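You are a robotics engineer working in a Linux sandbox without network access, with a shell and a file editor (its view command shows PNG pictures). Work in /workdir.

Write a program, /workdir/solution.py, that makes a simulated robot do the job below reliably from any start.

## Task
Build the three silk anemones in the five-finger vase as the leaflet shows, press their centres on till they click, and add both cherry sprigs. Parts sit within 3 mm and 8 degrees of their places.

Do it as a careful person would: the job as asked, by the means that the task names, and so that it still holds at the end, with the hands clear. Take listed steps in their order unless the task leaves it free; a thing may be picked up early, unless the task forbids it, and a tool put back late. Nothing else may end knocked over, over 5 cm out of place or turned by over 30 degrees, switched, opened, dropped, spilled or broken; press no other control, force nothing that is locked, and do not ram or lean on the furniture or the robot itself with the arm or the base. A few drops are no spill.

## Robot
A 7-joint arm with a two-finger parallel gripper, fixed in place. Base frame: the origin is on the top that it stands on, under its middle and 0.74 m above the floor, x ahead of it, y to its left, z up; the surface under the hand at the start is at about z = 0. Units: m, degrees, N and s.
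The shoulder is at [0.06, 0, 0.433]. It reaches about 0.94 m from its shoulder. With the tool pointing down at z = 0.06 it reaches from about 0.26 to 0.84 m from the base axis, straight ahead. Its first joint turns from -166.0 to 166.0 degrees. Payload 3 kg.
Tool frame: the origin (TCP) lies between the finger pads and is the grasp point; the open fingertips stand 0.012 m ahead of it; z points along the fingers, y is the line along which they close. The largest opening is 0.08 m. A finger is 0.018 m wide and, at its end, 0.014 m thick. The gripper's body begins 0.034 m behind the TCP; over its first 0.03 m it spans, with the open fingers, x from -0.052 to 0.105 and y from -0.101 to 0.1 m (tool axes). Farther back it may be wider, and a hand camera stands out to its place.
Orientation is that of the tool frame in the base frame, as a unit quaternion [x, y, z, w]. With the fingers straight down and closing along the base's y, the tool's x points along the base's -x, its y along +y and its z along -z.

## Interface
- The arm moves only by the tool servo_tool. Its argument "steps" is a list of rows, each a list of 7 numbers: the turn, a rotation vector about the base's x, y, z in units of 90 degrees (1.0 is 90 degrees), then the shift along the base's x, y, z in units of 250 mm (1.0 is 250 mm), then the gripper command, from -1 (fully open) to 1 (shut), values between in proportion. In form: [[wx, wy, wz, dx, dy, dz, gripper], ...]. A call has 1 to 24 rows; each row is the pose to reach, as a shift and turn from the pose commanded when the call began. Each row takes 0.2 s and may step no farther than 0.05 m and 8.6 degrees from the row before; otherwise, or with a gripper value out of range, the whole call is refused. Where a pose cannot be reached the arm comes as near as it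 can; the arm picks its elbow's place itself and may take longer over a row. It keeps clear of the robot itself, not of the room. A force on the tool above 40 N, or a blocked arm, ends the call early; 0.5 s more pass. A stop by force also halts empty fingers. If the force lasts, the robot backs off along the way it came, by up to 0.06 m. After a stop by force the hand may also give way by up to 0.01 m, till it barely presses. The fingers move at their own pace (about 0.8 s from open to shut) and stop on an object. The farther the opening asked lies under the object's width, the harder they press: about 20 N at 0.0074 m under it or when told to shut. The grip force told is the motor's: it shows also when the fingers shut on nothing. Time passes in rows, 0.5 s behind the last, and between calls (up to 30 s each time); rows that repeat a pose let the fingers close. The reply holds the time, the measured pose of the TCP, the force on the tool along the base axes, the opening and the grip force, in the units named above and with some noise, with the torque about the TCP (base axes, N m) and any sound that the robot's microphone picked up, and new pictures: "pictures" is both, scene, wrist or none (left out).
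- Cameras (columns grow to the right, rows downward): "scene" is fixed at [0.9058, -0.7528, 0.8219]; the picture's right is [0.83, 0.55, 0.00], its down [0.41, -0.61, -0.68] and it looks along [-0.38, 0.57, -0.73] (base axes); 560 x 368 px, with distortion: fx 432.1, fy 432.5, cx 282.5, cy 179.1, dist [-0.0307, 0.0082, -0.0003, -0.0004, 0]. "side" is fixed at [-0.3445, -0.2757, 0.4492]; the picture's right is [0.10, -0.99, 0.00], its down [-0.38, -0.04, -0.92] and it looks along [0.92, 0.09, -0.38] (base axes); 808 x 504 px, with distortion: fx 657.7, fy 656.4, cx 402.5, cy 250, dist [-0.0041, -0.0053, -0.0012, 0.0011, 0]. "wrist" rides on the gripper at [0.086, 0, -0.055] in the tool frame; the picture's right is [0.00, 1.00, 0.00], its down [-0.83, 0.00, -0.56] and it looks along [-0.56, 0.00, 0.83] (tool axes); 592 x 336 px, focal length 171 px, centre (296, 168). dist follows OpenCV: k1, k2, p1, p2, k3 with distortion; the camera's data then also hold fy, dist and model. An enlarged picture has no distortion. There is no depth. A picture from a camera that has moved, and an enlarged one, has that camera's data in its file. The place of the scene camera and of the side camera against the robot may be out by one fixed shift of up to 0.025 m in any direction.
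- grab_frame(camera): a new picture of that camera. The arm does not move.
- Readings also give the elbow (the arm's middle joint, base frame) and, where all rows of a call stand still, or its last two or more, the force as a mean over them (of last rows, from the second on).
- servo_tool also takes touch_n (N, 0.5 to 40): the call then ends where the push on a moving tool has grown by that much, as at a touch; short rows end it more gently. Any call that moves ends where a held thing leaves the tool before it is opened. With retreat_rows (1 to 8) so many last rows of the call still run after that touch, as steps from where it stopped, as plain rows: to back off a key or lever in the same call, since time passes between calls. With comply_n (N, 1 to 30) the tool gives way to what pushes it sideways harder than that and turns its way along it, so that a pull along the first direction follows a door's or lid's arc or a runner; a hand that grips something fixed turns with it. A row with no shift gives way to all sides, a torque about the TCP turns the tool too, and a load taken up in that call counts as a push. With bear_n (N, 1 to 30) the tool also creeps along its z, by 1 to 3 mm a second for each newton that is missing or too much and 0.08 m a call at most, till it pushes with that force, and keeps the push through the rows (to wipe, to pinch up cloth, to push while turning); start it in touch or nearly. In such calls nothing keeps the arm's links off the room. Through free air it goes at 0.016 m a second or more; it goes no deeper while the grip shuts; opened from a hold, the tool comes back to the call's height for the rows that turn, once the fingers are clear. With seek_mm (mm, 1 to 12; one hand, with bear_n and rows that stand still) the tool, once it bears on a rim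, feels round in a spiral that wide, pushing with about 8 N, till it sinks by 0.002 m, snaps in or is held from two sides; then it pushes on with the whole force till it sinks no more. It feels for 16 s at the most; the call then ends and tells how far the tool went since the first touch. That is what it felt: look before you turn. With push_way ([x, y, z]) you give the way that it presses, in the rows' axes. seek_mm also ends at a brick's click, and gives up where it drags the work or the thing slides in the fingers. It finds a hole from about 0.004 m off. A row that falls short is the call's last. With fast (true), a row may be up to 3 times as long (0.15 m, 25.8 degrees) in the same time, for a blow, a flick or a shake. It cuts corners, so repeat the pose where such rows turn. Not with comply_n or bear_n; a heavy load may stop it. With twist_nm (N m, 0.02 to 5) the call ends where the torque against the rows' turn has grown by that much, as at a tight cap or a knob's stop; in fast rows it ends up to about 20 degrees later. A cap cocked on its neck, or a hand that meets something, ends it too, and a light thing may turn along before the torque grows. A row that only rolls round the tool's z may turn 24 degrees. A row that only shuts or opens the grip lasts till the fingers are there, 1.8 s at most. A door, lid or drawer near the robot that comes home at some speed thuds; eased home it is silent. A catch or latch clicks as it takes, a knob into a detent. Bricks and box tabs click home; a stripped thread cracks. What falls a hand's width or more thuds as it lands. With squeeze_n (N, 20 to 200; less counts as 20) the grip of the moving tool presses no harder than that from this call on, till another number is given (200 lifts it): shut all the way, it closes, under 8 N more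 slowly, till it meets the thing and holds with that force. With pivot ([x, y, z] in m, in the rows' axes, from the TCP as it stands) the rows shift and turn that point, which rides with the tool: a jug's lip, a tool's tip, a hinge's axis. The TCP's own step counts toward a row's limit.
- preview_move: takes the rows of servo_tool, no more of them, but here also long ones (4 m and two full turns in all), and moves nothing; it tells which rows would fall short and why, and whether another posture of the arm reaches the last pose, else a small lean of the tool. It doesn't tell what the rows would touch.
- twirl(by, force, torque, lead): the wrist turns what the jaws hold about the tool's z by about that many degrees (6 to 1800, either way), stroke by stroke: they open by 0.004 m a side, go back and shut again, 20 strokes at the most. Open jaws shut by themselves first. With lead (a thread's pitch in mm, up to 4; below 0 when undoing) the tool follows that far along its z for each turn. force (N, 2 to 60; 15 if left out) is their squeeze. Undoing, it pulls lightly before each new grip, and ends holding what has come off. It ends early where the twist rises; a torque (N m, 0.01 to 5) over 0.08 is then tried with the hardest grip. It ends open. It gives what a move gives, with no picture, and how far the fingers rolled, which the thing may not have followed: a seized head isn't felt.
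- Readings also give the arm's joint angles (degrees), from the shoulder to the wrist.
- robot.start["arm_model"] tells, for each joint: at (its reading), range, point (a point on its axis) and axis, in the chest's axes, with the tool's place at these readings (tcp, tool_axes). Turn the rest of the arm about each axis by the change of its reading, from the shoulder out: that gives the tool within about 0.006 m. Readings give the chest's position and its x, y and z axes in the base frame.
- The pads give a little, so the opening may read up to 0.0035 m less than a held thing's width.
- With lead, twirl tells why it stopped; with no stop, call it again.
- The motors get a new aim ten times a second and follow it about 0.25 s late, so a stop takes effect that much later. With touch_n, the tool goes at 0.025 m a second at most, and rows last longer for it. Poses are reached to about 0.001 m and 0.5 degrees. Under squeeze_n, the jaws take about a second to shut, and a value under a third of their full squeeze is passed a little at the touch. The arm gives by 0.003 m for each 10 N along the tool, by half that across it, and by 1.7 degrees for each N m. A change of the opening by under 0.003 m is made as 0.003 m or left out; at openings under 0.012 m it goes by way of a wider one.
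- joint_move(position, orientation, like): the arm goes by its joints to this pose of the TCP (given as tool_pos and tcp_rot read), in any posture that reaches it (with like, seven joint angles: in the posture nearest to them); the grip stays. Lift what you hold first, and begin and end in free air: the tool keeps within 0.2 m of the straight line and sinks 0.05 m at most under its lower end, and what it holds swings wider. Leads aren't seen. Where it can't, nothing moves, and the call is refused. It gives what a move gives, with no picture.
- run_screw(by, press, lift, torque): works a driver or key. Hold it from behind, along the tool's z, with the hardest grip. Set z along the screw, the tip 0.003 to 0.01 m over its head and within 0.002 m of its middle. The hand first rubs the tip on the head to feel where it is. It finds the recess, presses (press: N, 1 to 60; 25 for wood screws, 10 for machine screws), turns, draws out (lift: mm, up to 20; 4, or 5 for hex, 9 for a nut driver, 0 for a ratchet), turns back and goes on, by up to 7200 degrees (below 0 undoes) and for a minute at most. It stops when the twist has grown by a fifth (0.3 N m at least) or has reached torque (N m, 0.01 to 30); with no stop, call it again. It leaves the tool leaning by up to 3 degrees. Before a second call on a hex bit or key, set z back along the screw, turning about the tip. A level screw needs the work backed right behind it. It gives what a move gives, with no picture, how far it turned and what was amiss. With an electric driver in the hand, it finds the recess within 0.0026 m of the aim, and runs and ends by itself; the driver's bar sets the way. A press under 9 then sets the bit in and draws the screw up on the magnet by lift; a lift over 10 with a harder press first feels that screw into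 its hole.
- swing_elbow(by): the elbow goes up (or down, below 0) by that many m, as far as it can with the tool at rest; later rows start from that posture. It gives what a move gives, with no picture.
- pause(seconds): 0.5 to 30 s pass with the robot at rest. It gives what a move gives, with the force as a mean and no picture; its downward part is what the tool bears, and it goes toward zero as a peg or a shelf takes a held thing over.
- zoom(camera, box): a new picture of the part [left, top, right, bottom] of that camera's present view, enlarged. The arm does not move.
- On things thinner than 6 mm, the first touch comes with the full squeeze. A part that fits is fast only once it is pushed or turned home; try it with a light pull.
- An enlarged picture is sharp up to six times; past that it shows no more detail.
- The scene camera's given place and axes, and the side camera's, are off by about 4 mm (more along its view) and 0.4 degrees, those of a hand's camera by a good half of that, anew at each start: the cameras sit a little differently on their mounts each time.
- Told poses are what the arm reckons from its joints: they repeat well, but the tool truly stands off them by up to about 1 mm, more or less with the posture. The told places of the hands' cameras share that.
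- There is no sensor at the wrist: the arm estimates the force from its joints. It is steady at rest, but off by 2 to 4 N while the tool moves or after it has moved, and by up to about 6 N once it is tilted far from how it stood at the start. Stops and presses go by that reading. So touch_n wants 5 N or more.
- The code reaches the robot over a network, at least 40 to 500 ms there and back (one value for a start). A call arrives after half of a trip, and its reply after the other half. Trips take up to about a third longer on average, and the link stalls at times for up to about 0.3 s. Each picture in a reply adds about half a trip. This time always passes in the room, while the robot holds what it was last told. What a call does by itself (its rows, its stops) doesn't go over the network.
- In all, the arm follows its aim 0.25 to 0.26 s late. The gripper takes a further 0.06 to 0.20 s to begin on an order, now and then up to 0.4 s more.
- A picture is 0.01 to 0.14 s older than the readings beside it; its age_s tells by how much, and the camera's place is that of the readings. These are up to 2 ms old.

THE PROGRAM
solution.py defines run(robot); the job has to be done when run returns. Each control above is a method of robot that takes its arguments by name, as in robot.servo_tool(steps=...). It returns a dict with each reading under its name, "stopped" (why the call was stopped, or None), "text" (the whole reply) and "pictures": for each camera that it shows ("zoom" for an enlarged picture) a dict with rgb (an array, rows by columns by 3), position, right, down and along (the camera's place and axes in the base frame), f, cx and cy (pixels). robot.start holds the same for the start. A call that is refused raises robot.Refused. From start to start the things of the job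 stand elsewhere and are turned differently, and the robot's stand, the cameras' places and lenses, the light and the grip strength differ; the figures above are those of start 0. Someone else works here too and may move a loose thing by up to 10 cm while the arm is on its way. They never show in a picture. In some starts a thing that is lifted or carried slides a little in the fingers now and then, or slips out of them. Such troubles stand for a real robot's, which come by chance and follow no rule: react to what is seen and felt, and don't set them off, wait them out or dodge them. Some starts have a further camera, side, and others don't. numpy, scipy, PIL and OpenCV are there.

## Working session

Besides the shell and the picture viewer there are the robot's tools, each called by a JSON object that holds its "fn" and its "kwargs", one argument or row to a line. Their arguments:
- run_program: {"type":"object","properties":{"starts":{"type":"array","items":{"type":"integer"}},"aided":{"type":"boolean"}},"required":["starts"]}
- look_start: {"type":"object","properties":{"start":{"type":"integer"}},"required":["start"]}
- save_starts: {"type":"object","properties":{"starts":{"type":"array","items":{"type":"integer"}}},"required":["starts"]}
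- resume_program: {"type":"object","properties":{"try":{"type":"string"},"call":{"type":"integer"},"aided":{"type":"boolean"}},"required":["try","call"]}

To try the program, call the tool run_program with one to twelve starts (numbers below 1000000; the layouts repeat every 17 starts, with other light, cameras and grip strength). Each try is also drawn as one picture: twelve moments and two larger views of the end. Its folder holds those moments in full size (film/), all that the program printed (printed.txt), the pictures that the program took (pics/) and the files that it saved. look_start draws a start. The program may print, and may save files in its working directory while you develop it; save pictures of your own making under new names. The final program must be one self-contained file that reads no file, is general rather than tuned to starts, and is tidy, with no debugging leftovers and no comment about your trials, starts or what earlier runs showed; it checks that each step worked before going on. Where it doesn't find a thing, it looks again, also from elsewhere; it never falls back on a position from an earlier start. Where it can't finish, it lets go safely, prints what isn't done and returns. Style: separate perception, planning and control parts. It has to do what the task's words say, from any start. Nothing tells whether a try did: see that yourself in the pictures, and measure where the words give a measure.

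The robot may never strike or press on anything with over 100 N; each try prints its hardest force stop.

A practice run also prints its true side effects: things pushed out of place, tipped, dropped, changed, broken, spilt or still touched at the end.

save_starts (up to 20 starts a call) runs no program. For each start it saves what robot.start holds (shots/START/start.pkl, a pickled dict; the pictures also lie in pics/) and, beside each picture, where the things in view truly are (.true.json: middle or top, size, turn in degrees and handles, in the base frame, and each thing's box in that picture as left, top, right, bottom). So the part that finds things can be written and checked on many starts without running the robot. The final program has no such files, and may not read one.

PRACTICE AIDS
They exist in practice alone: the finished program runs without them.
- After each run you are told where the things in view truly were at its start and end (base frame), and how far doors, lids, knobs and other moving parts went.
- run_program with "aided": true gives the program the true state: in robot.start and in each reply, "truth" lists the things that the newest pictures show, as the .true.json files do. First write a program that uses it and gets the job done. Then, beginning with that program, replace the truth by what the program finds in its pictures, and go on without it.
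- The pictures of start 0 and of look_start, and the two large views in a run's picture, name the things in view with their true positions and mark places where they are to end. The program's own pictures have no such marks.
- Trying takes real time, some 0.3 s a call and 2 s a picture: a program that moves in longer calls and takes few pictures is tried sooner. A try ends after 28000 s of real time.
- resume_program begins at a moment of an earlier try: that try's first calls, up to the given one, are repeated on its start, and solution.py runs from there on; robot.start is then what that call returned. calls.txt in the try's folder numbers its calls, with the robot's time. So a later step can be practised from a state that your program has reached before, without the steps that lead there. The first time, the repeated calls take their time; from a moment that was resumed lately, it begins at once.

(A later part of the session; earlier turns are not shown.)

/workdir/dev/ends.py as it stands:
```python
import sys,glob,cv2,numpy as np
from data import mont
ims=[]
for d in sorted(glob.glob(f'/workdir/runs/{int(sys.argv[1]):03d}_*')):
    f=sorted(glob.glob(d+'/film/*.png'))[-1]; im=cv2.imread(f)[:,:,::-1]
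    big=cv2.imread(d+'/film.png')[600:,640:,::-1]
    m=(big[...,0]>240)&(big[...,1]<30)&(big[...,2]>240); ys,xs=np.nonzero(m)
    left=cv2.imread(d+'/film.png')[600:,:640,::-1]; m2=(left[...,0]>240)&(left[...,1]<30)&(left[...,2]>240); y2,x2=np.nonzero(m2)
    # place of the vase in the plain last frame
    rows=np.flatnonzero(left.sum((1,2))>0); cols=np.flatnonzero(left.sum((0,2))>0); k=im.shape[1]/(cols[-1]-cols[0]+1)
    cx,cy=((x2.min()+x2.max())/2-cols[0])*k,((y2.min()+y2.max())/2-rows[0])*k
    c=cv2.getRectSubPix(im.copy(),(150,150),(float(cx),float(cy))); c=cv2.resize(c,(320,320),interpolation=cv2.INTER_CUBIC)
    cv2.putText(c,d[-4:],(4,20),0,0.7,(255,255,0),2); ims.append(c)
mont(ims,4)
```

{"fn": "run_program", "kwargs": {
  "starts": [1025,1026,1027,1028,1029,1030,1031,1032,1033,1034,1035,1036],
  "aided": false
}}

```text
start 1025: the program ran to its end; ended at 964 s after 768 calls; force stops 0; side effects: none; picture: runs/092_start1025/film.png
truly, at the start (base frame, m): five-finger vase middle [0.572, 0.391, 0.04], turned -49.0 degrees; short flower stem middle [0.181, 0.083, 0.065], turned 30.0 degrees; calyx middle [0.318, 0.044, 0.005], turned 102.0 degrees; large petal ring middle [0.689, 0.421, 0.009], turned -98.0 degrees; small petal ring middle [0.686, 0.247, 0.008], turned -158.0 degrees; long flower stem middle [0.296, 0.148, 0.083], turned 30.0 degrees; calyx middle [0.441, 0.047, 0.005], turned -94.0 degrees; large petal ring middle [0.579, 0.54, 0.009], turned -59.0 degrees; small petal ring middle [0.338, 0.278, 0.008], turned 43.0 degrees; short flower stem middle [0.22, 0.104, 0.065], turned 30.0 degrees; calyx middle [0.299, 0.334, 0.005], turned -136.0 degrees; large petal ring middle [0.61, 0.2, 0.009], turned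 40.0 degrees; small petal ring middle [0.782, 0.344, 0.008], turned 53.0 degrees; cherry blossom sprig middle [0.335, 0.169, 0.063], turned 30.0 degrees; cherry blossom sprig middle [0.258, 0.126, 0.063], turned 30.0 degrees; flower centre middle [0.327, -0.091, 0.01], turned -104.0 degrees
truly, at the end (base frame, m): five-finger vase middle [0.572, 0.391, 0.04], turned -49.0 degrees; short flower stem middle [0.511, 0.46, 0.106], turned -18.0 degrees; calyx middle [0.572, 0.39, 0.182], turned 146.0 degrees; large petal ring middle [0.643, 0.31, 0.156], turned -127.0 degrees; small petal ring middle [0.643, 0.31, 0.159], turned -118.0 degrees; long flower stem middle [0.572, 0.39, 0.126], turned 37.0 degrees; calyx middle [0.503, 0.469, 0.142], turned -43.0 degrees; large petal ring middle [0.572, 0.391, 0.196], turned 169.0 degrees; small petal ring middle [0.572, 0.391, 0.199], turned 9.0 degrees; short flower stem middle [0.633, 0.321, 0.106], turned 90.0 degrees; calyx middle [0.641, 0.313, 0.142], turned -179.0 degrees; large petal ring middle [0.501, 0.472, 0.155], turned 82.0 degrees; small petal ring middle [0.5, 0.472, 0.158], turned 133.0 degrees; cherry blossom sprig middle [0.602, 0.355, 0.105], turned -49.0 degrees; cherry blossom sprig middle [0.542, 0.425, 0.105], turned -162.0 degrees; flower centre middle [0.572, 0.39, 0.206], turned -45.0 degrees
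Done: three anemones and two sprigs stand in the vase.

start 1026: the program ran to its end; ended at 1039 s after 674 calls; force stops 0; side effects: none; picture: runs/092_start1026/film.png
truly, at the start (base frame, m): five-finger vase middle [0.36, -0.308, 0.04], turned -93.0 degrees; short flower stem middle [-0.067, -0.206, 0.065], turned 7.0 degrees; calyx middle [0.306, -0.057, 0.005], turned -26.0 degrees; large petal ring middle [0.62, -0.384, 0.009], turned 157.0 degrees; small petal ring middle [0.702, -0.188, 0.008], turned 69.0 degrees; long flower stem middle [0.064, -0.189, 0.083], turned 7.0 degrees; calyx middle [-0.16, -0.267, 0.005], turned -148.0 degrees; large petal ring middle [0.557, -0.27, 0.009], turned -47.0 degrees; small petal ring middle [0.202, -0.333, 0.008], turned -43.0 degrees; short flower stem middle [-0.023, -0.2, 0.065], turned 7.0 degrees; calyx middle [0.129, -0.357, 0.005], turned 97.0 degrees; large petal ring middle [0.196, -0.216, 0.009], turned -28.0 degrees; small petal ring middle [0.759, -0.309, 0.008], turned -6.0 degrees; cherry blossom sprig middle [0.108, -0.183, 0.063], turned 7.0 degrees; cherry blossom sprig middle [0.021, -0.194, 0.063], turned 7.0 degrees; flower centre middle [0.186, -0.085, 0.01], turned 162.0 degrees
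truly, at the end (base frame, m): five-finger vase middle [0.36, -0.308, 0.04], turned -93.0 degrees; short flower stem middle [0.355, -0.401, 0.106], turned 85.0 degrees; calyx middle [0.36, -0.309, 0.182], turned -63.0 degrees; large petal ring middle [0.354, -0.416, 0.155], turned 121.0 degrees; small petal ring middle [0.354, -0.417, 0.158], turned 16.0 degrees; long flower stem middle [0.36, -0.308, 0.126], turned 49.0 degrees; calyx middle [0.366, -0.204, 0.142], turned -149.0 degrees; large petal ring middle [0.359, -0.309, 0.196], turned -57.0 degrees; small petal ring middle [0.36, -0.309, 0.199], turned -33.0 degrees; short flower stem middle [0.365, -0.216, 0.106], turned 118.0 degrees; calyx middle [0.354, -0.411, 0.142], turned 121.0 degrees; large petal ring middle [0.366, -0.2, 0.155], turned -117.0 degrees; small petal ring middle [0.367, -0.199, 0.158], turned 24.0 degrees; cherry blossom sprig middle [0.363, -0.262, 0.106], turned 138.0 degrees; cherry blossom sprig middle [0.358, -0.355, 0.105], turned 56.0 degrees; flower centre middle [0.36, -0.308, 0.206], turned 113.0 degrees
Done: three anemones and two sprigs stand in the vase.

start 1027: the program ran to its end; ended at 1069 s after 818 calls; force stops 0; side effects: none; picture: runs/092_start1027/film.png
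truly, at the start (base frame, m): five-finger vase middle [0.379, -0.204, 0.04], turned 11.0 degrees; short flower stem middle [0.028, -0.207, 0.065], turned 5.0 degrees; calyx middle [0.217, -0.377, 0.005], turned 62.0 degrees; large petal ring middle [0.55, -0.301, 0.009], turned 158.0 degrees; small petal ring middle [0.43, -0.317, 0.008], turned -92.0 degrees; long flower stem middle [0.159, -0.195, 0.083], turned 5.0 degrees; calyx middle [0.532, -0.215, 0.005], turned 90.0 degrees; large petal ring middle [0.82, -0.333, 0.009], turned 98.0 degrees; small petal ring middle [0.709, -0.339, 0.008], turned -122.0 degrees; short flower stem middle [0.072, -0.203, 0.065], turned 5.0 degrees; calyx middle [0.228, -0.303, 0.005], turned -101.0 degrees; large petal ring middle [0.456, -0.09, 0.009], turned -132.0 degrees; small petal ring middle [0.673, -0.132, 0.008], turned 64.0 degrees; cherry blossom sprig middle [0.203, -0.191, 0.063], turned 5.0 degrees; cherry blossom sprig middle [0.115, -0.199, 0.063], turned 5.0 degrees; flower centre middle [0.234, -0.064, 0.01], turned 138.0 degrees
truly, at the end (base frame, m): five-finger vase middle [0.379, -0.204, 0.04], turned 11.0 degrees; short flower stem middle [0.288, -0.221, 0.106], turned 121.0 degrees; calyx middle [0.481, -0.185, 0.142], turned 90.0 degrees; large petal ring middle [0.273, -0.224, 0.155], turned 158.0 degrees; small petal ring middle [0.273, -0.225, 0.158], turned -56.0 degrees; long flower stem middle [0.379, -0.204, 0.126], turned 15.0 degrees; calyx middle [0.277, -0.223, 0.142], turned 54.0 degrees; large petal ring middle [0.379, -0.204, 0.196], turned -53.0 degrees; small petal ring middle [0.379, -0.204, 0.199], turned -131.0 degrees; short flower stem middle [0.47, -0.187, 0.106], turned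 103.0 degrees; calyx middle [0.379, -0.205, 0.182], turned -112.0 degrees; large petal ring middle [0.485, -0.184, 0.155], turned -132.0 degrees; small petal ring middle [0.486, -0.184, 0.158], turned 22.0 degrees; cherry blossom sprig middle [0.425, -0.195, 0.105], turned 131.0 degrees; cherry blossom sprig middle [0.333, -0.213, 0.105], turned -20.0 degrees; flower centre middle [0.379, -0.204, 0.206], turned 12.0 degrees
Done: three anemones and two sprigs stand in the vase.

start 1028: the program ran to its end; ended at 941 s after 703 calls; force stops 0; side effects: none; picture: runs/092_start1028/film.png
truly, at the start (base frame, m): five-finger vase middle [0.46, -0.08, 0.04], turned 13.0 degrees; short flower stem middle [0.186, 0.076, 0.065], turned -10.0 degrees; calyx middle [0.308, -0.212, 0.005], turned -22.0 degrees; large petal ring middle [0.696, -0.239, 0.009], turned -39.0 degrees; small petal ring middle [0.648, -0.141, 0.008], turned -94.0 degrees; long flower stem middle [0.316, 0.053, 0.083], turned -10.0 degrees; calyx middle [0.102, -0.146, 0.005], turned -22.0 degrees; large petal ring middle [0.644, -0.022, 0.009], turned 116.0 degrees; small petal ring middle [0.59, -0.227, 0.008], turned -52.0 degrees; short flower stem middle [0.23, 0.068, 0.065], turned -10.0 degrees; calyx middle [0.185, -0.189, 0.005], turned 167.0 degrees; large petal ring middle [0.456, -0.24, 0.009], turned 122.0 degrees; small petal ring middle [0.794, -0.255, 0.008], turned -44.0 degrees; cherry blossom sprig middle [0.359, 0.045, 0.063], turned -10.0 degrees; cherry blossom sprig middle [0.273, 0.061, 0.063], turned -10.0 degrees; flower centre middle [0.375, -0.174, 0.01], turned -166.0 degrees
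truly, at the end (base frame, m): five-finger vase middle [0.46, -0.08, 0.04], turned 13.0 degrees; short flower stem middle [0.55, -0.059, 0.106], turned -42.0 degrees; calyx middle [0.359, -0.105, 0.142], turned 13.0 degrees; large petal ring middle [0.629, 0.041, 0.009], turned -172.0 degrees; small petal ring middle [0.632, 0.04, 0.012], turned 141.0 degrees; long flower stem middle [0.46, -0.08, 0.126], turned -50.0 degrees; calyx middle [0.461, -0.081, 0.182], turned 57.0 degrees; large petal ring middle [0.461, -0.081, 0.196], turned 46.0 degrees; small petal ring middle [0.46, -0.08, 0.199], turned -4.0 degrees; short flower stem middle [0.37, -0.102, 0.106], turned -41.0 degrees; calyx middle [0.561, -0.056, 0.142], turned -157.0 degrees; large petal ring middle [0.565, -0.055, 0.155], turned 109.0 degrees; small petal ring middle [0.566, -0.055, 0.158], turned 15.0 degrees; cherry blossom sprig middle [0.415, -0.091, 0.105], turned 132.0 degrees; cherry blossom sprig middle [0.505, -0.07, 0.105], turned 14.0 degrees; flower centre middle [0.375, -0.174, 0.01], turned -166.0 degrees
Not done: the red small ring for tube 1: it isn't to be seen.
Not done: the centre for tube 1: the part under it is lacking.

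start 1029: the program ran to its end; ended at 816 s after 653 calls; force stops 0; side effects: none; picture: runs/092_start1029/film.png
truly, at the start (base frame, m): five-finger vase middle [0.439, -0.241, 0.04], turned -9.0 degrees; short flower stem middle [0.092, -0.161, 0.065], turned -1.0 degrees; calyx middle [0.285, -0.36, 0.005], turned 35.0 degrees; large petal ring middle [0.672, -0.285, 0.009], turned 131.0 degrees; small petal ring middle [0.796, -0.104, 0.008], turned 151.0 degrees; long flower stem middle [0.224, -0.163, 0.083], turned -1.0 degrees; calyx middle [0.284, -0.303, 0.005], turned 5.0 degrees; large petal ring middle [0.79, -0.262, 0.009], turned -111.0 degrees; small petal ring middle [0.576, -0.402, 0.008], turned -72.0 degrees; short flower stem middle [0.136, -0.161, 0.065], turned -1.0 degrees; calyx middle [0.339, -0.116, 0.005], turned 26.0 degrees; large petal ring middle [0.393, -0.367, 0.009], turned -87.0 degrees; small petal ring middle [0.423, -0.075, 0.008], turned -43.0 degrees; cherry blossom sprig middle [0.268, -0.164, 0.063], turned -1.0 degrees; cherry blossom sprig middle [0.18, -0.162, 0.063], turned -1.0 degrees; flower centre middle [0.233, -0.03, 0.01], turned -40.0 degrees
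truly, at the end (base frame, m): five-finger vase middle [0.439, -0.241, 0.04], turned -9.0 degrees; short flower stem middle [0.53, -0.256, 0.106], turned 59.0 degrees; calyx middle [0.336, -0.224, 0.142], turned 104.0 degrees; large petal ring middle [0.545, -0.258, 0.155], turned -134.0 degrees; small petal ring middle [0.545, -0.258, 0.158], turned 133.0 degrees; long flower stem middle [0.439, -0.241, 0.126], turned -2.0 degrees; calyx middle [0.541, -0.257, 0.142], turned 25.0 degrees; large petal ring middle [0.439, -0.241, 0.196], turned -134.0 degrees; small petal ring middle [0.438, -0.241, 0.199], turned -72.0 degrees; short flower stem middle [0.347, -0.226, 0.106], turned -9.0 degrees; calyx middle [0.439, -0.24, 0.182], turned -4.0 degrees; large petal ring middle [0.332, -0.224, 0.155], turned -46.0 degrees; small petal ring middle [0.331, -0.224, 0.158], turned -64.0 degrees; cherry blossom sprig middle [0.393, -0.234, 0.105], turned -39.0 degrees; cherry blossom sprig middle [0.484, -0.249, 0.105], turned 18.0 degrees; flower centre middle [0.439, -0.241, 0.206], turned -43.0 degrees
Done: three anemones and two sprigs stand in the vase.

start 1030: the program ran to its end; ended at 1065 s after 719 calls; force stops 0; side effects: none; picture: runs/092_start1030/film.png
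truly, at the start (base frame, m): five-finger vase middle [0.484, -0.325, 0.04], turned -4.0 degrees; short flower stem middle [0.076, -0.246, 0.065], turned 12.0 degrees; calyx middle [0.338, -0.371, 0.005], turned -2.0 degrees; large petal ring middle [0.658, -0.273, 0.009], turned -142.0 degrees; small petal ring middle [0.677, -0.129, 0.008], turned -82.0 degrees; long flower stem middle [0.205, -0.219, 0.083], turned 12.0 degrees; calyx middle [0.036, -0.309, 0.005], turned 66.0 degrees; large petal ring middle [0.782, -0.306, 0.009], turned 91.0 degrees; small petal ring middle [0.872, -0.162, 0.008], turned 174.0 degrees; short flower stem middle [0.119, -0.237, 0.065], turned 12.0 degrees; calyx middle [0.239, -0.344, 0.005], turned 27.0 degrees; large petal ring middle [0.539, -0.142, 0.009], turned 56.0 degrees; small petal ring middle [0.695, -0.375, 0.008], turned 29.0 degrees; cherry blossom sprig middle [0.248, -0.21, 0.063], turned 12.0 degrees; cherry blossom sprig middle [0.162, -0.228, 0.063], turned 12.0 degrees; flower centre middle [0.444, -0.248, 0.01], turned -46.0 degrees
truly, at the end (base frame, m): five-finger vase middle [0.484, -0.325, 0.04], turned -4.0 degrees; short flower stem middle [0.577, -0.332, 0.106], turned 59.0 degrees; calyx middle [0.484, -0.325, 0.182], turned 48.0 degrees; large petal ring middle [0.592, -0.333, 0.155], turned 178.0 degrees; small petal ring middle [0.592, -0.333, 0.158], turned -141.0 degrees; long flower stem middle [0.484, -0.325, 0.126], turned 24.0 degrees; calyx middle [0.381, -0.318, 0.142], turned 129.0 degrees; large petal ring middle [0.484, -0.325, 0.196], turned 80.0 degrees; small petal ring middle [0.484, -0.325, 0.199], turned -78.0 degrees; short flower stem middle [0.392, -0.319, 0.106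], turned 102.0 degrees; calyx middle [0.588, -0.333, 0.142], turned 54.0 degrees; large petal ring middle [0.377, -0.317, 0.156], turned 107.0 degrees; small petal ring middle [0.377, -0.317, 0.158], turned 29.0 degrees; cherry blossom sprig middle [0.53, -0.328, 0.106], turned 39.0 degrees; cherry blossom sprig middle [0.438, -0.322, 0.105], turned -124.0 degrees; flower centre middle [0.484, -0.325, 0.206], turned -13.0 degrees
Done: three anemones and two sprigs stand in the vase.

start 1031: the program ran to its end; ended at 821 s after 656 calls; force stops 0; side effects: none; picture: runs/092_start1031/film.png
truly, at the start (base frame, m): five-finger vase middle [0.374, -0.292, 0.04], turned 168.0 degrees; short flower stem middle [0.153, -0.191, 0.065], turned 0.0 degrees; calyx middle [0.095, -0.279, 0.005], turned -75.0 degrees; large petal ring middle [0.753, -0.262, 0.009], turned 31.0 degrees; small petal ring middle [0.776, -0.405, 0.008], turned -158.0 degrees; long flower stem middle [0.285, -0.192, 0.083], turned 0.0 degrees; calyx middle [0.205, -0.257, 0.005], turned -62.0 degrees; large petal ring middle [0.641, -0.284, 0.009], turned 137.0 degrees; small petal ring middle [0.514, -0.404, 0.008], turned 149.0 degrees; short flower stem middle [0.197, -0.192, 0.065], turned 0.0 degrees; calyx middle [0.169, -0.386, 0.005], turned -54.0 degrees; large petal ring middle [0.52, -0.098, 0.009], turned 62.0 degrees; small petal ring middle [0.624, -0.191, 0.008], turned -138.0 degrees; cherry blossom sprig middle [0.329, -0.192, 0.063], turned 0.0 degrees; cherry blossom sprig middle [0.241, -0.192, 0.063], turned 0.0 degrees; flower centre middle [0.149, -0.269, 0.01], turned 140.0 degrees
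truly, at the end (base frame, m): five-finger vase middle [0.374, -0.292, 0.04], turned 168.0 degrees; short flower stem middle [0.284, -0.273, 0.106], turned 0.0 degrees; calyx middle [0.273, -0.27, 0.142], turned -86.0 degrees; large petal ring middle [0.479, -0.315, 0.155], turned 21.0 degrees; small petal ring middle [0.48, -0.315, 0.158], turned -146.0 degrees; long flower stem middle [0.374, -0.292, 0.126], turned -58.0 degrees; calyx middle [0.375, -0.292, 0.182], turned 19.0 degrees; large petal ring middle [0.374, -0.292, 0.196], turned 47.0 degrees; small petal ring middle [0.375, -0.292, 0.199], turned 119.0 degrees; short flower stem middle [0.464, -0.312, 0.106], turned -36.0 degrees; calyx middle [0.475, -0.314, 0.142], turned -5.0 degrees; large petal ring middle [0.269, -0.27, 0.155], turned -136.0 degrees; small petal ring middle [0.268, -0.27, 0.158], turned 44.0 degrees; cherry blossom sprig middle [0.419, -0.302, 0.105], turned 18.0 degrees; cherry blossom sprig middle [0.329, -0.283, 0.105], turned 48.0 degrees; flower centre middle [0.267, -0.269, 0.165], turned -144.0 degrees
Done: three anemones and two sprigs stand in the vase.

start 1032: the program ran to its end; ended at 1043 s after 673 calls; force stops 0; side effects: none; picture: runs/092_start1032/film.png
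truly, at the start (base frame, m): five-finger vase middle [0.394, -0.004, 0.04], turned -79.0 degrees; short flower stem middle [0.066, -0.169, 0.065], turned -6.0 degrees; calyx middle [0.233, -0.265, 0.005], turned 31.0 degrees; large petal ring middle [0.76, -0.308, 0.009], turned -168.0 degrees; small petal ring middle [0.532, -0.364, 0.008], turned -27.0 degrees; long flower stem middle [0.197, -0.183, 0.083], turned -6.0 degrees; calyx middle [0.3, -0.049, 0.005], turned 120.0 degrees; large petal ring middle [0.605, -0.223, 0.009], turned -90.0 degrees; small petal ring middle [0.859, -0.165, 0.008], turned 72.0 degrees; short flower stem middle [0.11, -0.174, 0.065], turned -6.0 degrees; calyx middle [0.428, -0.216, 0.005], turned 77.0 degrees; large petal ring middle [0.702, -0.198, 0.009], turned 120.0 degrees; small petal ring middle [0.607, -0.298, 0.008], turned -11.0 degrees; cherry blossom sprig middle [0.241, -0.187, 0.063], turned -6.0 degrees; cherry blossom sprig middle [0.153, -0.178, 0.063], turned -6.0 degrees; flower centre middle [0.343, -0.338, 0.01], turned -145.0 degrees
truly, at the end (base frame, m): five-finger vase middle [0.393, -0.004, 0.04], turned -80.0 degrees; short flower stem middle [0.41, -0.096, 0.106], turned 100.0 degrees; calyx middle [0.412, -0.107, 0.142], turned 42.0 degrees; large petal ring middle [0.413, -0.111, 0.155], turned -177.0 degrees; small petal ring middle [0.413, -0.112, 0.158], turned -26.0 degrees; long flower stem middle [0.393, -0.004, 0.126], turned 34.0 degrees; calyx middle [0.393, -0.004, 0.182], turned 80.0 degrees; large petal ring middle [0.393, -0.005, 0.196], turned -49.0 degrees; small petal ring middle [0.393, -0.005, 0.199], turned -89.0 degrees; short flower stem middle [0.376, 0.087, 0.106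], turned 10.0 degrees; calyx middle [0.374, 0.098, 0.142], turned 105.0 degrees; large petal ring middle [0.373, 0.102, 0.155], turned -178.0 degrees; small petal ring middle [0.373, 0.103, 0.158], turned 66.0 degrees; cherry blossom sprig middle [0.401, -0.05, 0.106], turned -8.0 degrees; cherry blossom sprig middle [0.385, 0.041, 0.105], turned 130.0 degrees; flower centre middle [0.413, -0.113, 0.165], turned -138.0 degrees
Done: three anemones and two sprigs stand in the vase.

start 1033: the program ran to its end; ended at 1043 s after 702 calls; force stops 0; side effects: none; picture: runs/092_start1033/film.png
truly, at the start (base frame, m): five-finger vase middle [0.36, -0.176, 0.04], turned 97.0 degrees; short flower stem middle [0.042, -0.283, 0.065], turned 14.0 degrees; calyx middle [0.361, -0.374, 0.005], turned -121.0 degrees; large petal ring middle [0.667, -0.127, 0.009], turned 27.0 degrees; small petal ring middle [0.502, -0.379, 0.008], turned 118.0 degrees; long flower stem middle [0.17, -0.252, 0.083], turned 14.0 degrees; calyx middle [0.174, -0.364, 0.005], turned 1.0 degrees; large petal ring middle [0.663, -0.351, 0.009], turned 67.0 degrees; small petal ring middle [0.863, -0.17, 0.008], turned -2.0 degrees; short flower stem middle [0.084, -0.273, 0.065], turned 14.0 degrees; calyx middle [0.11, -0.426, 0.005], turned -16.0 degrees; large petal ring middle [0.554, -0.275, 0.009], turned 66.0 degrees; small petal ring middle [0.77, -0.321, 0.008], turned -69.0 degrees; cherry blossom sprig middle [0.213, -0.241, 0.063], turned 14.0 degrees; cherry blossom sprig middle [0.127, -0.262, 0.063], turned 14.0 degrees; flower centre middle [0.192, -0.076, 0.01], turned 106.0 degrees
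truly, at the end (base frame, m): five-finger vase middle [0.36, -0.176, 0.04], turned 97.0 degrees; short flower stem middle [0.371, -0.268, 0.106], turned 108.0 degrees; calyx middle [0.359, -0.176, 0.182], turned -92.0 degrees; large petal ring middle [0.373, -0.283, 0.155], turned -26.0 degrees; small petal ring middle [0.373, -0.283, 0.158], turned 147.0 degrees; long flower stem middle [0.36, -0.176, 0.126], turned 15.0 degrees; calyx middle [0.372, -0.279, 0.142], turned 21.0 degrees; large petal ring middle [0.36, -0.176, 0.196], turned 60.0 degrees; small petal ring middle [0.36, -0.176, 0.199], turned -161.0 degrees; short flower stem middle [0.349, -0.084, 0.106], turned 128.0 degrees; calyx middle [0.347, -0.073, 0.142], turned 53.0 degrees; large petal ring middle [0.347, -0.069, 0.155], turned 124.0 degrees; small petal ring middle [0.347, -0.068, 0.158], turned 113.0 degrees; cherry blossom sprig middle [0.366, -0.222, 0.105], turned 37.0 degrees; cherry blossom sprig middle [0.354, -0.13, 0.105], turned 127.0 degrees; flower centre middle [0.347, -0.066, 0.165], turned -106.0 degrees
Done: three anemones and two sprigs stand in the vase.

start 1034: the program ran to its end; ended at 1235 s after 851 calls; force stops 0; side effects: none; picture: runs/092_start1034/film.png
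truly, at the start (base frame, m): five-finger vase middle [0.393, -0.195, 0.04], turned -180.0 degrees; short flower stem middle [0.064, -0.153, 0.065], turned -6.0 degrees; calyx middle [-0.019, -0.188, 0.005], turned 17.0 degrees; large petal ring middle [0.403, -0.397, 0.009], turned -15.0 degrees; small petal ring middle [0.716, -0.273, 0.008], turned -37.0 degrees; long flower stem middle [0.195, -0.167, 0.083], turned -6.0 degrees; calyx middle [0.394, -0.096, 0.005], turned 112.0 degrees; large petal ring middle [0.831, -0.208, 0.009], turned 25.0 degrees; small petal ring middle [0.556, -0.246, 0.008], turned -12.0 degrees; short flower stem middle [0.108, -0.157, 0.065], turned -6.0 degrees; calyx middle [0.271, -0.408, 0.005], turned 153.0 degrees; large petal ring middle [0.559, -0.361, 0.009], turned 108.0 degrees; small petal ring middle [0.748, -0.403, 0.008], turned -32.0 degrees; cherry blossom sprig middle [0.239, -0.171, 0.063], turned -6.0 degrees; cherry blossom sprig middle [0.152, -0.162, 0.063], turned -6.0 degrees; flower centre middle [0.188, -0.034, 0.01], turned 127.0 degrees
truly, at the end (base frame, m): five-finger vase middle [0.393, -0.195, 0.04], turned -180.0 degrees; short flower stem middle [0.301, -0.195, 0.106], turned 79.0 degrees; calyx middle [0.393, -0.195, 0.182], turned 69.0 degrees; large petal ring middle [0.286, -0.195, 0.156], turned -5.0 degrees; small petal ring middle [0.285, -0.196, 0.158], turned -111.0 degrees; long flower stem middle [0.393, -0.195, 0.126], turned 4.0 degrees; calyx middle [0.497, -0.195, 0.142], turned 96.0 degrees; large petal ring middle [0.393, -0.195, 0.196], turned 115.0 degrees; small petal ring middle [0.393, -0.195, 0.199], turned -53.0 degrees; short flower stem middle [0.486, -0.195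, 0.106], turned -23.0 degrees; calyx middle [0.29, -0.195, 0.142], turned 162.0 degrees; large petal ring middle [0.501, -0.195, 0.155], turned 107.0 degrees; small petal ring middle [0.501, -0.194, 0.158], turned 5.0 degrees; cherry blossom sprig middle [0.439, -0.195, 0.106], turned 157.0 degrees; cherry blossom sprig middle [0.347, -0.195, 0.105], turned -30.0 degrees; flower centre middle [0.393, -0.195, 0.206], turned 28.0 degrees
Done: three anemones and two sprigs stand in the vase.

start 1035: the program ran to its end; ended at 780 s after 642 calls; force stops 0; side effects: none; picture: runs/092_start1035/film.png
truly, at the start (base frame, m): five-finger vase middle [0.518, -0.197, 0.04], turned 92.0 degrees; short flower stem middle [0.202, -0.087, 0.065], turned -2.0 degrees; calyx middle [0.204, -0.268, 0.005], turned -54.0 degrees; large petal ring middle [0.804, -0.042, 0.009], turned 76.0 degrees; small petal ring middle [0.784, -0.195, 0.008], turned -163.0 degrees; long flower stem middle [0.334, -0.091, 0.083], turned -2.0 degrees; calyx middle [0.17, -0.323, 0.005], turned 99.0 degrees; large petal ring middle [0.701, -0.308, 0.009], turned -153.0 degrees; small petal ring middle [0.613, -0.296, 0.008], turned 94.0 degrees; short flower stem middle [0.246, -0.088, 0.065], turned -2.0 degrees; calyx middle [0.449, -0.021, 0.005], turned -33.0 degrees; large petal ring middle [0.64, -0.103, 0.009], turned -134.0 degrees; small petal ring middle [0.83, -0.128, 0.008], turned 2.0 degrees; cherry blossom sprig middle [0.378, -0.092, 0.063], turned -2.0 degrees; cherry blossom sprig middle [0.29, -0.089, 0.063], turned -2.0 degrees; flower centre middle [0.343, -0.23, 0.01], turned 26.0 degrees
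truly, at the end (base frame, m): five-finger vase middle [0.518, -0.197, 0.04], turned 92.0 degrees; short flower stem middle [0.514, -0.105, 0.106], turned -1.0 degrees; calyx middle [0.518, -0.198, 0.182], turned -34.0 degrees; large petal ring middle [0.522, -0.305, 0.156], turned 35.0 degrees; small petal ring middle [0.522, -0.305, 0.158], turned 159.0 degrees; long flower stem middle [0.518, -0.198, 0.126], turned -39.0 degrees; calyx middle [0.513, -0.094, 0.142], turned -160.0 degrees; large petal ring middle [0.518, -0.198, 0.196], turned -151.0 degrees; small petal ring middle [0.518, -0.198, 0.199], turned 123.0 degrees; short flower stem middle [0.521, -0.29, 0.106], turned -13.0 degrees; calyx middle [0.522, -0.301, 0.142], turned -83.0 degrees; large petal ring middle [0.513, -0.09, 0.155], turned -163.0 degrees; small petal ring middle [0.513, -0.089, 0.158], turned 81.0 degrees; cherry blossom sprig middle [0.519, -0.244, 0.105], turned -178.0 degrees; cherry blossom sprig middle [0.516, -0.151, 0.105], turned 87.0 degrees; flower centre middle [0.522, -0.307, 0.165], turned 15.0 degrees
Done: three anemones and two sprigs stand in the vase.

start 1036: the program ran to its end; ended at 1403 s after 1068 calls; force stops 0; side effects: none; picture: runs/092_start1036/film.png
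truly, at the start (base frame, m): five-finger vase middle [0.485, 0.23, 0.04], turned -128.0 degrees; short flower stem middle [0.178, 0.106, 0.065], turned 41.0 degrees; calyx middle [0.291, 0.369, 0.005], turned 99.0 degrees; large petal ring middle [0.752, 0.411, 0.009], turned 48.0 degrees; small petal ring middle [0.684, 0.273, 0.008], turned -66.0 degrees; long flower stem middle [0.277, 0.193, 0.083], turned 41.0 degrees; calyx middle [0.314, 0.052, 0.005], turned -118.0 degrees; large petal ring middle [0.365, 0.296, 0.009], turned 8.0 degrees; small petal ring middle [0.612, 0.161, 0.008], turned 47.0 degrees; short flower stem middle [0.211, 0.135, 0.065], turned 41.0 degrees; calyx middle [0.308, -0.071, 0.005], turned 52.0 degrees; large petal ring middle [0.613, 0.506, 0.009], turned 91.0 degrees; small petal ring middle [0.58, 0.382, 0.008], turned -7.0 degrees; cherry blossom sprig middle [0.311, 0.222, 0.063], turned 41.0 degrees; cherry blossom sprig middle [0.244, 0.164, 0.063], turned 41.0 degrees; flower centre middle [0.475, 0.099, 0.01], turned -149.0 degrees
truly, at the end (base frame, m): five-finger vase middle [0.485, 0.23, 0.04], turned -128.0 degrees; short flower stem middle [0.543, 0.303, 0.106], turned 113.0 degrees; calyx middle [0.421, 0.148, 0.142], turned -50.0 degrees; large petal ring middle [0.418, 0.145, 0.155], turned -113.0 degrees; small petal ring middle [0.418, 0.144, 0.158], turned -7.0 degrees; long flower stem middle [0.485, 0.23, 0.126], turned 2.0 degrees; calyx middle [0.55, 0.312, 0.142], turned -106.0 degrees; large petal ring middle [0.486, 0.23, 0.196], turned 5.0 degrees; small petal ring middle [0.485, 0.231, 0.199], turned 56.0 degrees; short flower stem middle [0.428, 0.157, 0.106], turned 20.0 degrees; calyx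 middle [0.486, 0.23, 0.182], turned 94.0 degrees; large petal ring middle [0.552, 0.315, 0.155], turned 72.0 degrees; small petal ring middle [0.553, 0.316, 0.158], turned -76.0 degrees; cherry blossom sprig middle [0.457, 0.194, 0.105], turned 45.0 degrees; cherry blossom sprig middle [0.514, 0.267, 0.105], turned 82.0 degrees; flower centre middle [0.485, 0.23, 0.206], turned -79.0 degrees
Done: three anemones and two sprigs stand in the vase.
```

```bash
cd /workdir/dev; python3 ends.py 92; cat g.py; wc -l ../runs/092_start1028/calls.txt; ls ../runs/092_start1028/pics | wc -l
```

```text
"""g.py run cols scale a-b|n,n : montage of a plain run's pictures by call number"""
import sys,glob,os,cv2,numpy as np
from data import mont
def table(run):
    d='/workdir/runs/'+run
    calls=[(int(l.split()[0]),l.split()[1]) for l in open(d+'/calls.txt') if l.split() and l.split()[0].isdigit() and l.split()[-1]=='zoom']
    files=sorted(glob.glob(d+'/pics/*_zoom.png'),key=lambda f:int(os.path.basename(f).split('_')[0]))
    return [(c,t,f) for (c,t),f in zip(calls,files)]
if __name__=='__main__':
    T=table(sys.argv[1]); want=set()
    for a in sys.argv[4].split(','):
        lo,hi=(a.split('-')+[a])[:2]; want|=set(range(int(lo),int(hi)+1))
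    ims=[]
    for c,t,f in T:
        if c in want:
            im=cv2.imread(f)[:,:,::-1].copy()
            if not os.environ.get('W'): im=im[:,96:496].copy()
            cv2.putText(im,f'{c} {t}s',(4,22),0,0.7,(255,255,0),2); ims.append(im)
    mont(ims,int(sys.argv[2]),float(sys.argv[3]))
703 ../runs/092_start1028/calls.txt
328
```

View /workdir/runs/092_start1028/film.png

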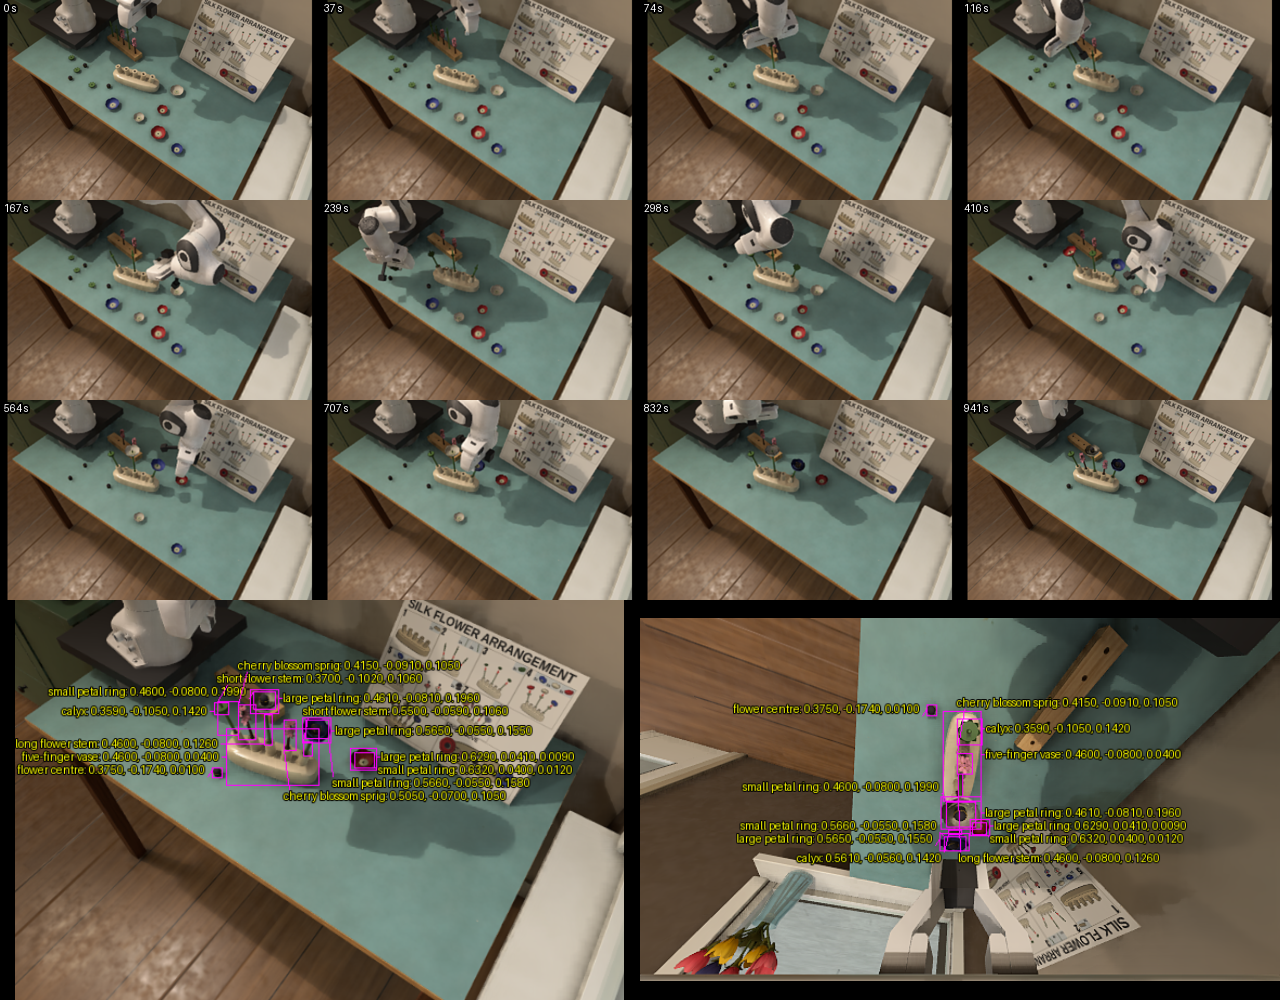

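```bash
cd /workdir/dev; awk '$2>455 && $2<600' ../runs/092_start1028/calls.txt | cut -c1-170 | head -130
```

```text
340 455.3 s joint_move
341 455.4 s zoom
342 456.9 s servo_tool
343 458.8 s servo_tool
344 458.9 s zoom
345 460.1 s servo_tool
346 461.1 s servo_tool
347 462.1 s servo_tool
348 463.1 s servo_tool
349 464.8 s servo_tool
350 466.6 s servo_tool
351 468.7 s joint_move
352 469.7 s joint_move
353 470.7 s joint_move
354 471.8 s joint_move
355 472.8 s joint_move
356 473.8 s joint_move
357 474.8 s joint_move
358 475.9 s joint_move
359 476.9 s joint_move
360 477.9 s joint_move
361 478.9 s joint_move
362 479.9 s joint_move
363 480.0 s zoom
364 480.2 s zoom
365 481.2 s servo_tool
366 483.1 s servo_tool
367 484.1 s servo_tool
368 484.2 s zoom
369 485.6 s servo_tool
370 485.7 s zoom
371 487.4 s servo_tool
372 494.0 s pause
373 495.5 s servo_tool
374 495.6 s zoom
375 497.5 s servo_tool
376 498.9 s joint_move
377 499.0 s zoom
378 501.5 s joint_move
379 501.6 s zoom
380 505.9 s servo_tool
381 507.3 s joint_move
382 510.0 s joint_move
383 512.6 s joint_move
384 512.8 s zoom
385 514.2 s servo_tool
386 517.5 s servo_tool
387 517.7 s zoom
388 518.9 s servo_tool
389 520.5 s servo_tool
390 523.5 s servo_tool
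391 525.6 s joint_move
392 526.7 s joint_move
393 527.8 s joint_move
394 528.9 s joint_move
395 530.0 s joint_move
396 531.1 s joint_move
397 532.3 s joint_move
398 533.4 s joint_move
399 534.5 s joint_move
400 535.6 s joint_move
401 536.7 s joint_move
402 537.8 s joint_move
403 538.9 s joint_move
404 540.1 s joint_move
405 541.4 s joint_move
406 542.6 s joint_move
407 543.9 s joint_move
408 546.3 s servo_tool
409 548.5 s servo_tool
410 550.8 s servo_tool
411 552.2 s servo_tool
412 553.7 s servo_tool
413 555.9 s servo_tool
414 557.3 s joint_move
415 560.0 s joint_move
416 560.1 s zoom
417 562.4 s joint_move
418 562.5 s zoom
419 564.2 s joint_move
420 564.3 s zoom
421 565.7 s joint_move
422 568.1 s joint_move
423 568.2 s zoom
424 577.4 s joint_move
425 580.2 s joint_move
426 580.3 s zoom
427 582.2 s joint_move
428 582.4 s zoom
429 583.7 s joint_move
430 583.8 s zoom
431 585.6 s joint_move
432 585.7 s zoom
433 587.1 s joint_move
434 587.3 s zoom
435 590.1 s joint_move
436 591.2 s joint_move
437 591.4 s zoom
438 594.5 s joint_move
439 594.7 s zoom
440 598.7 s joint_move
441 598.9 s zoom
```

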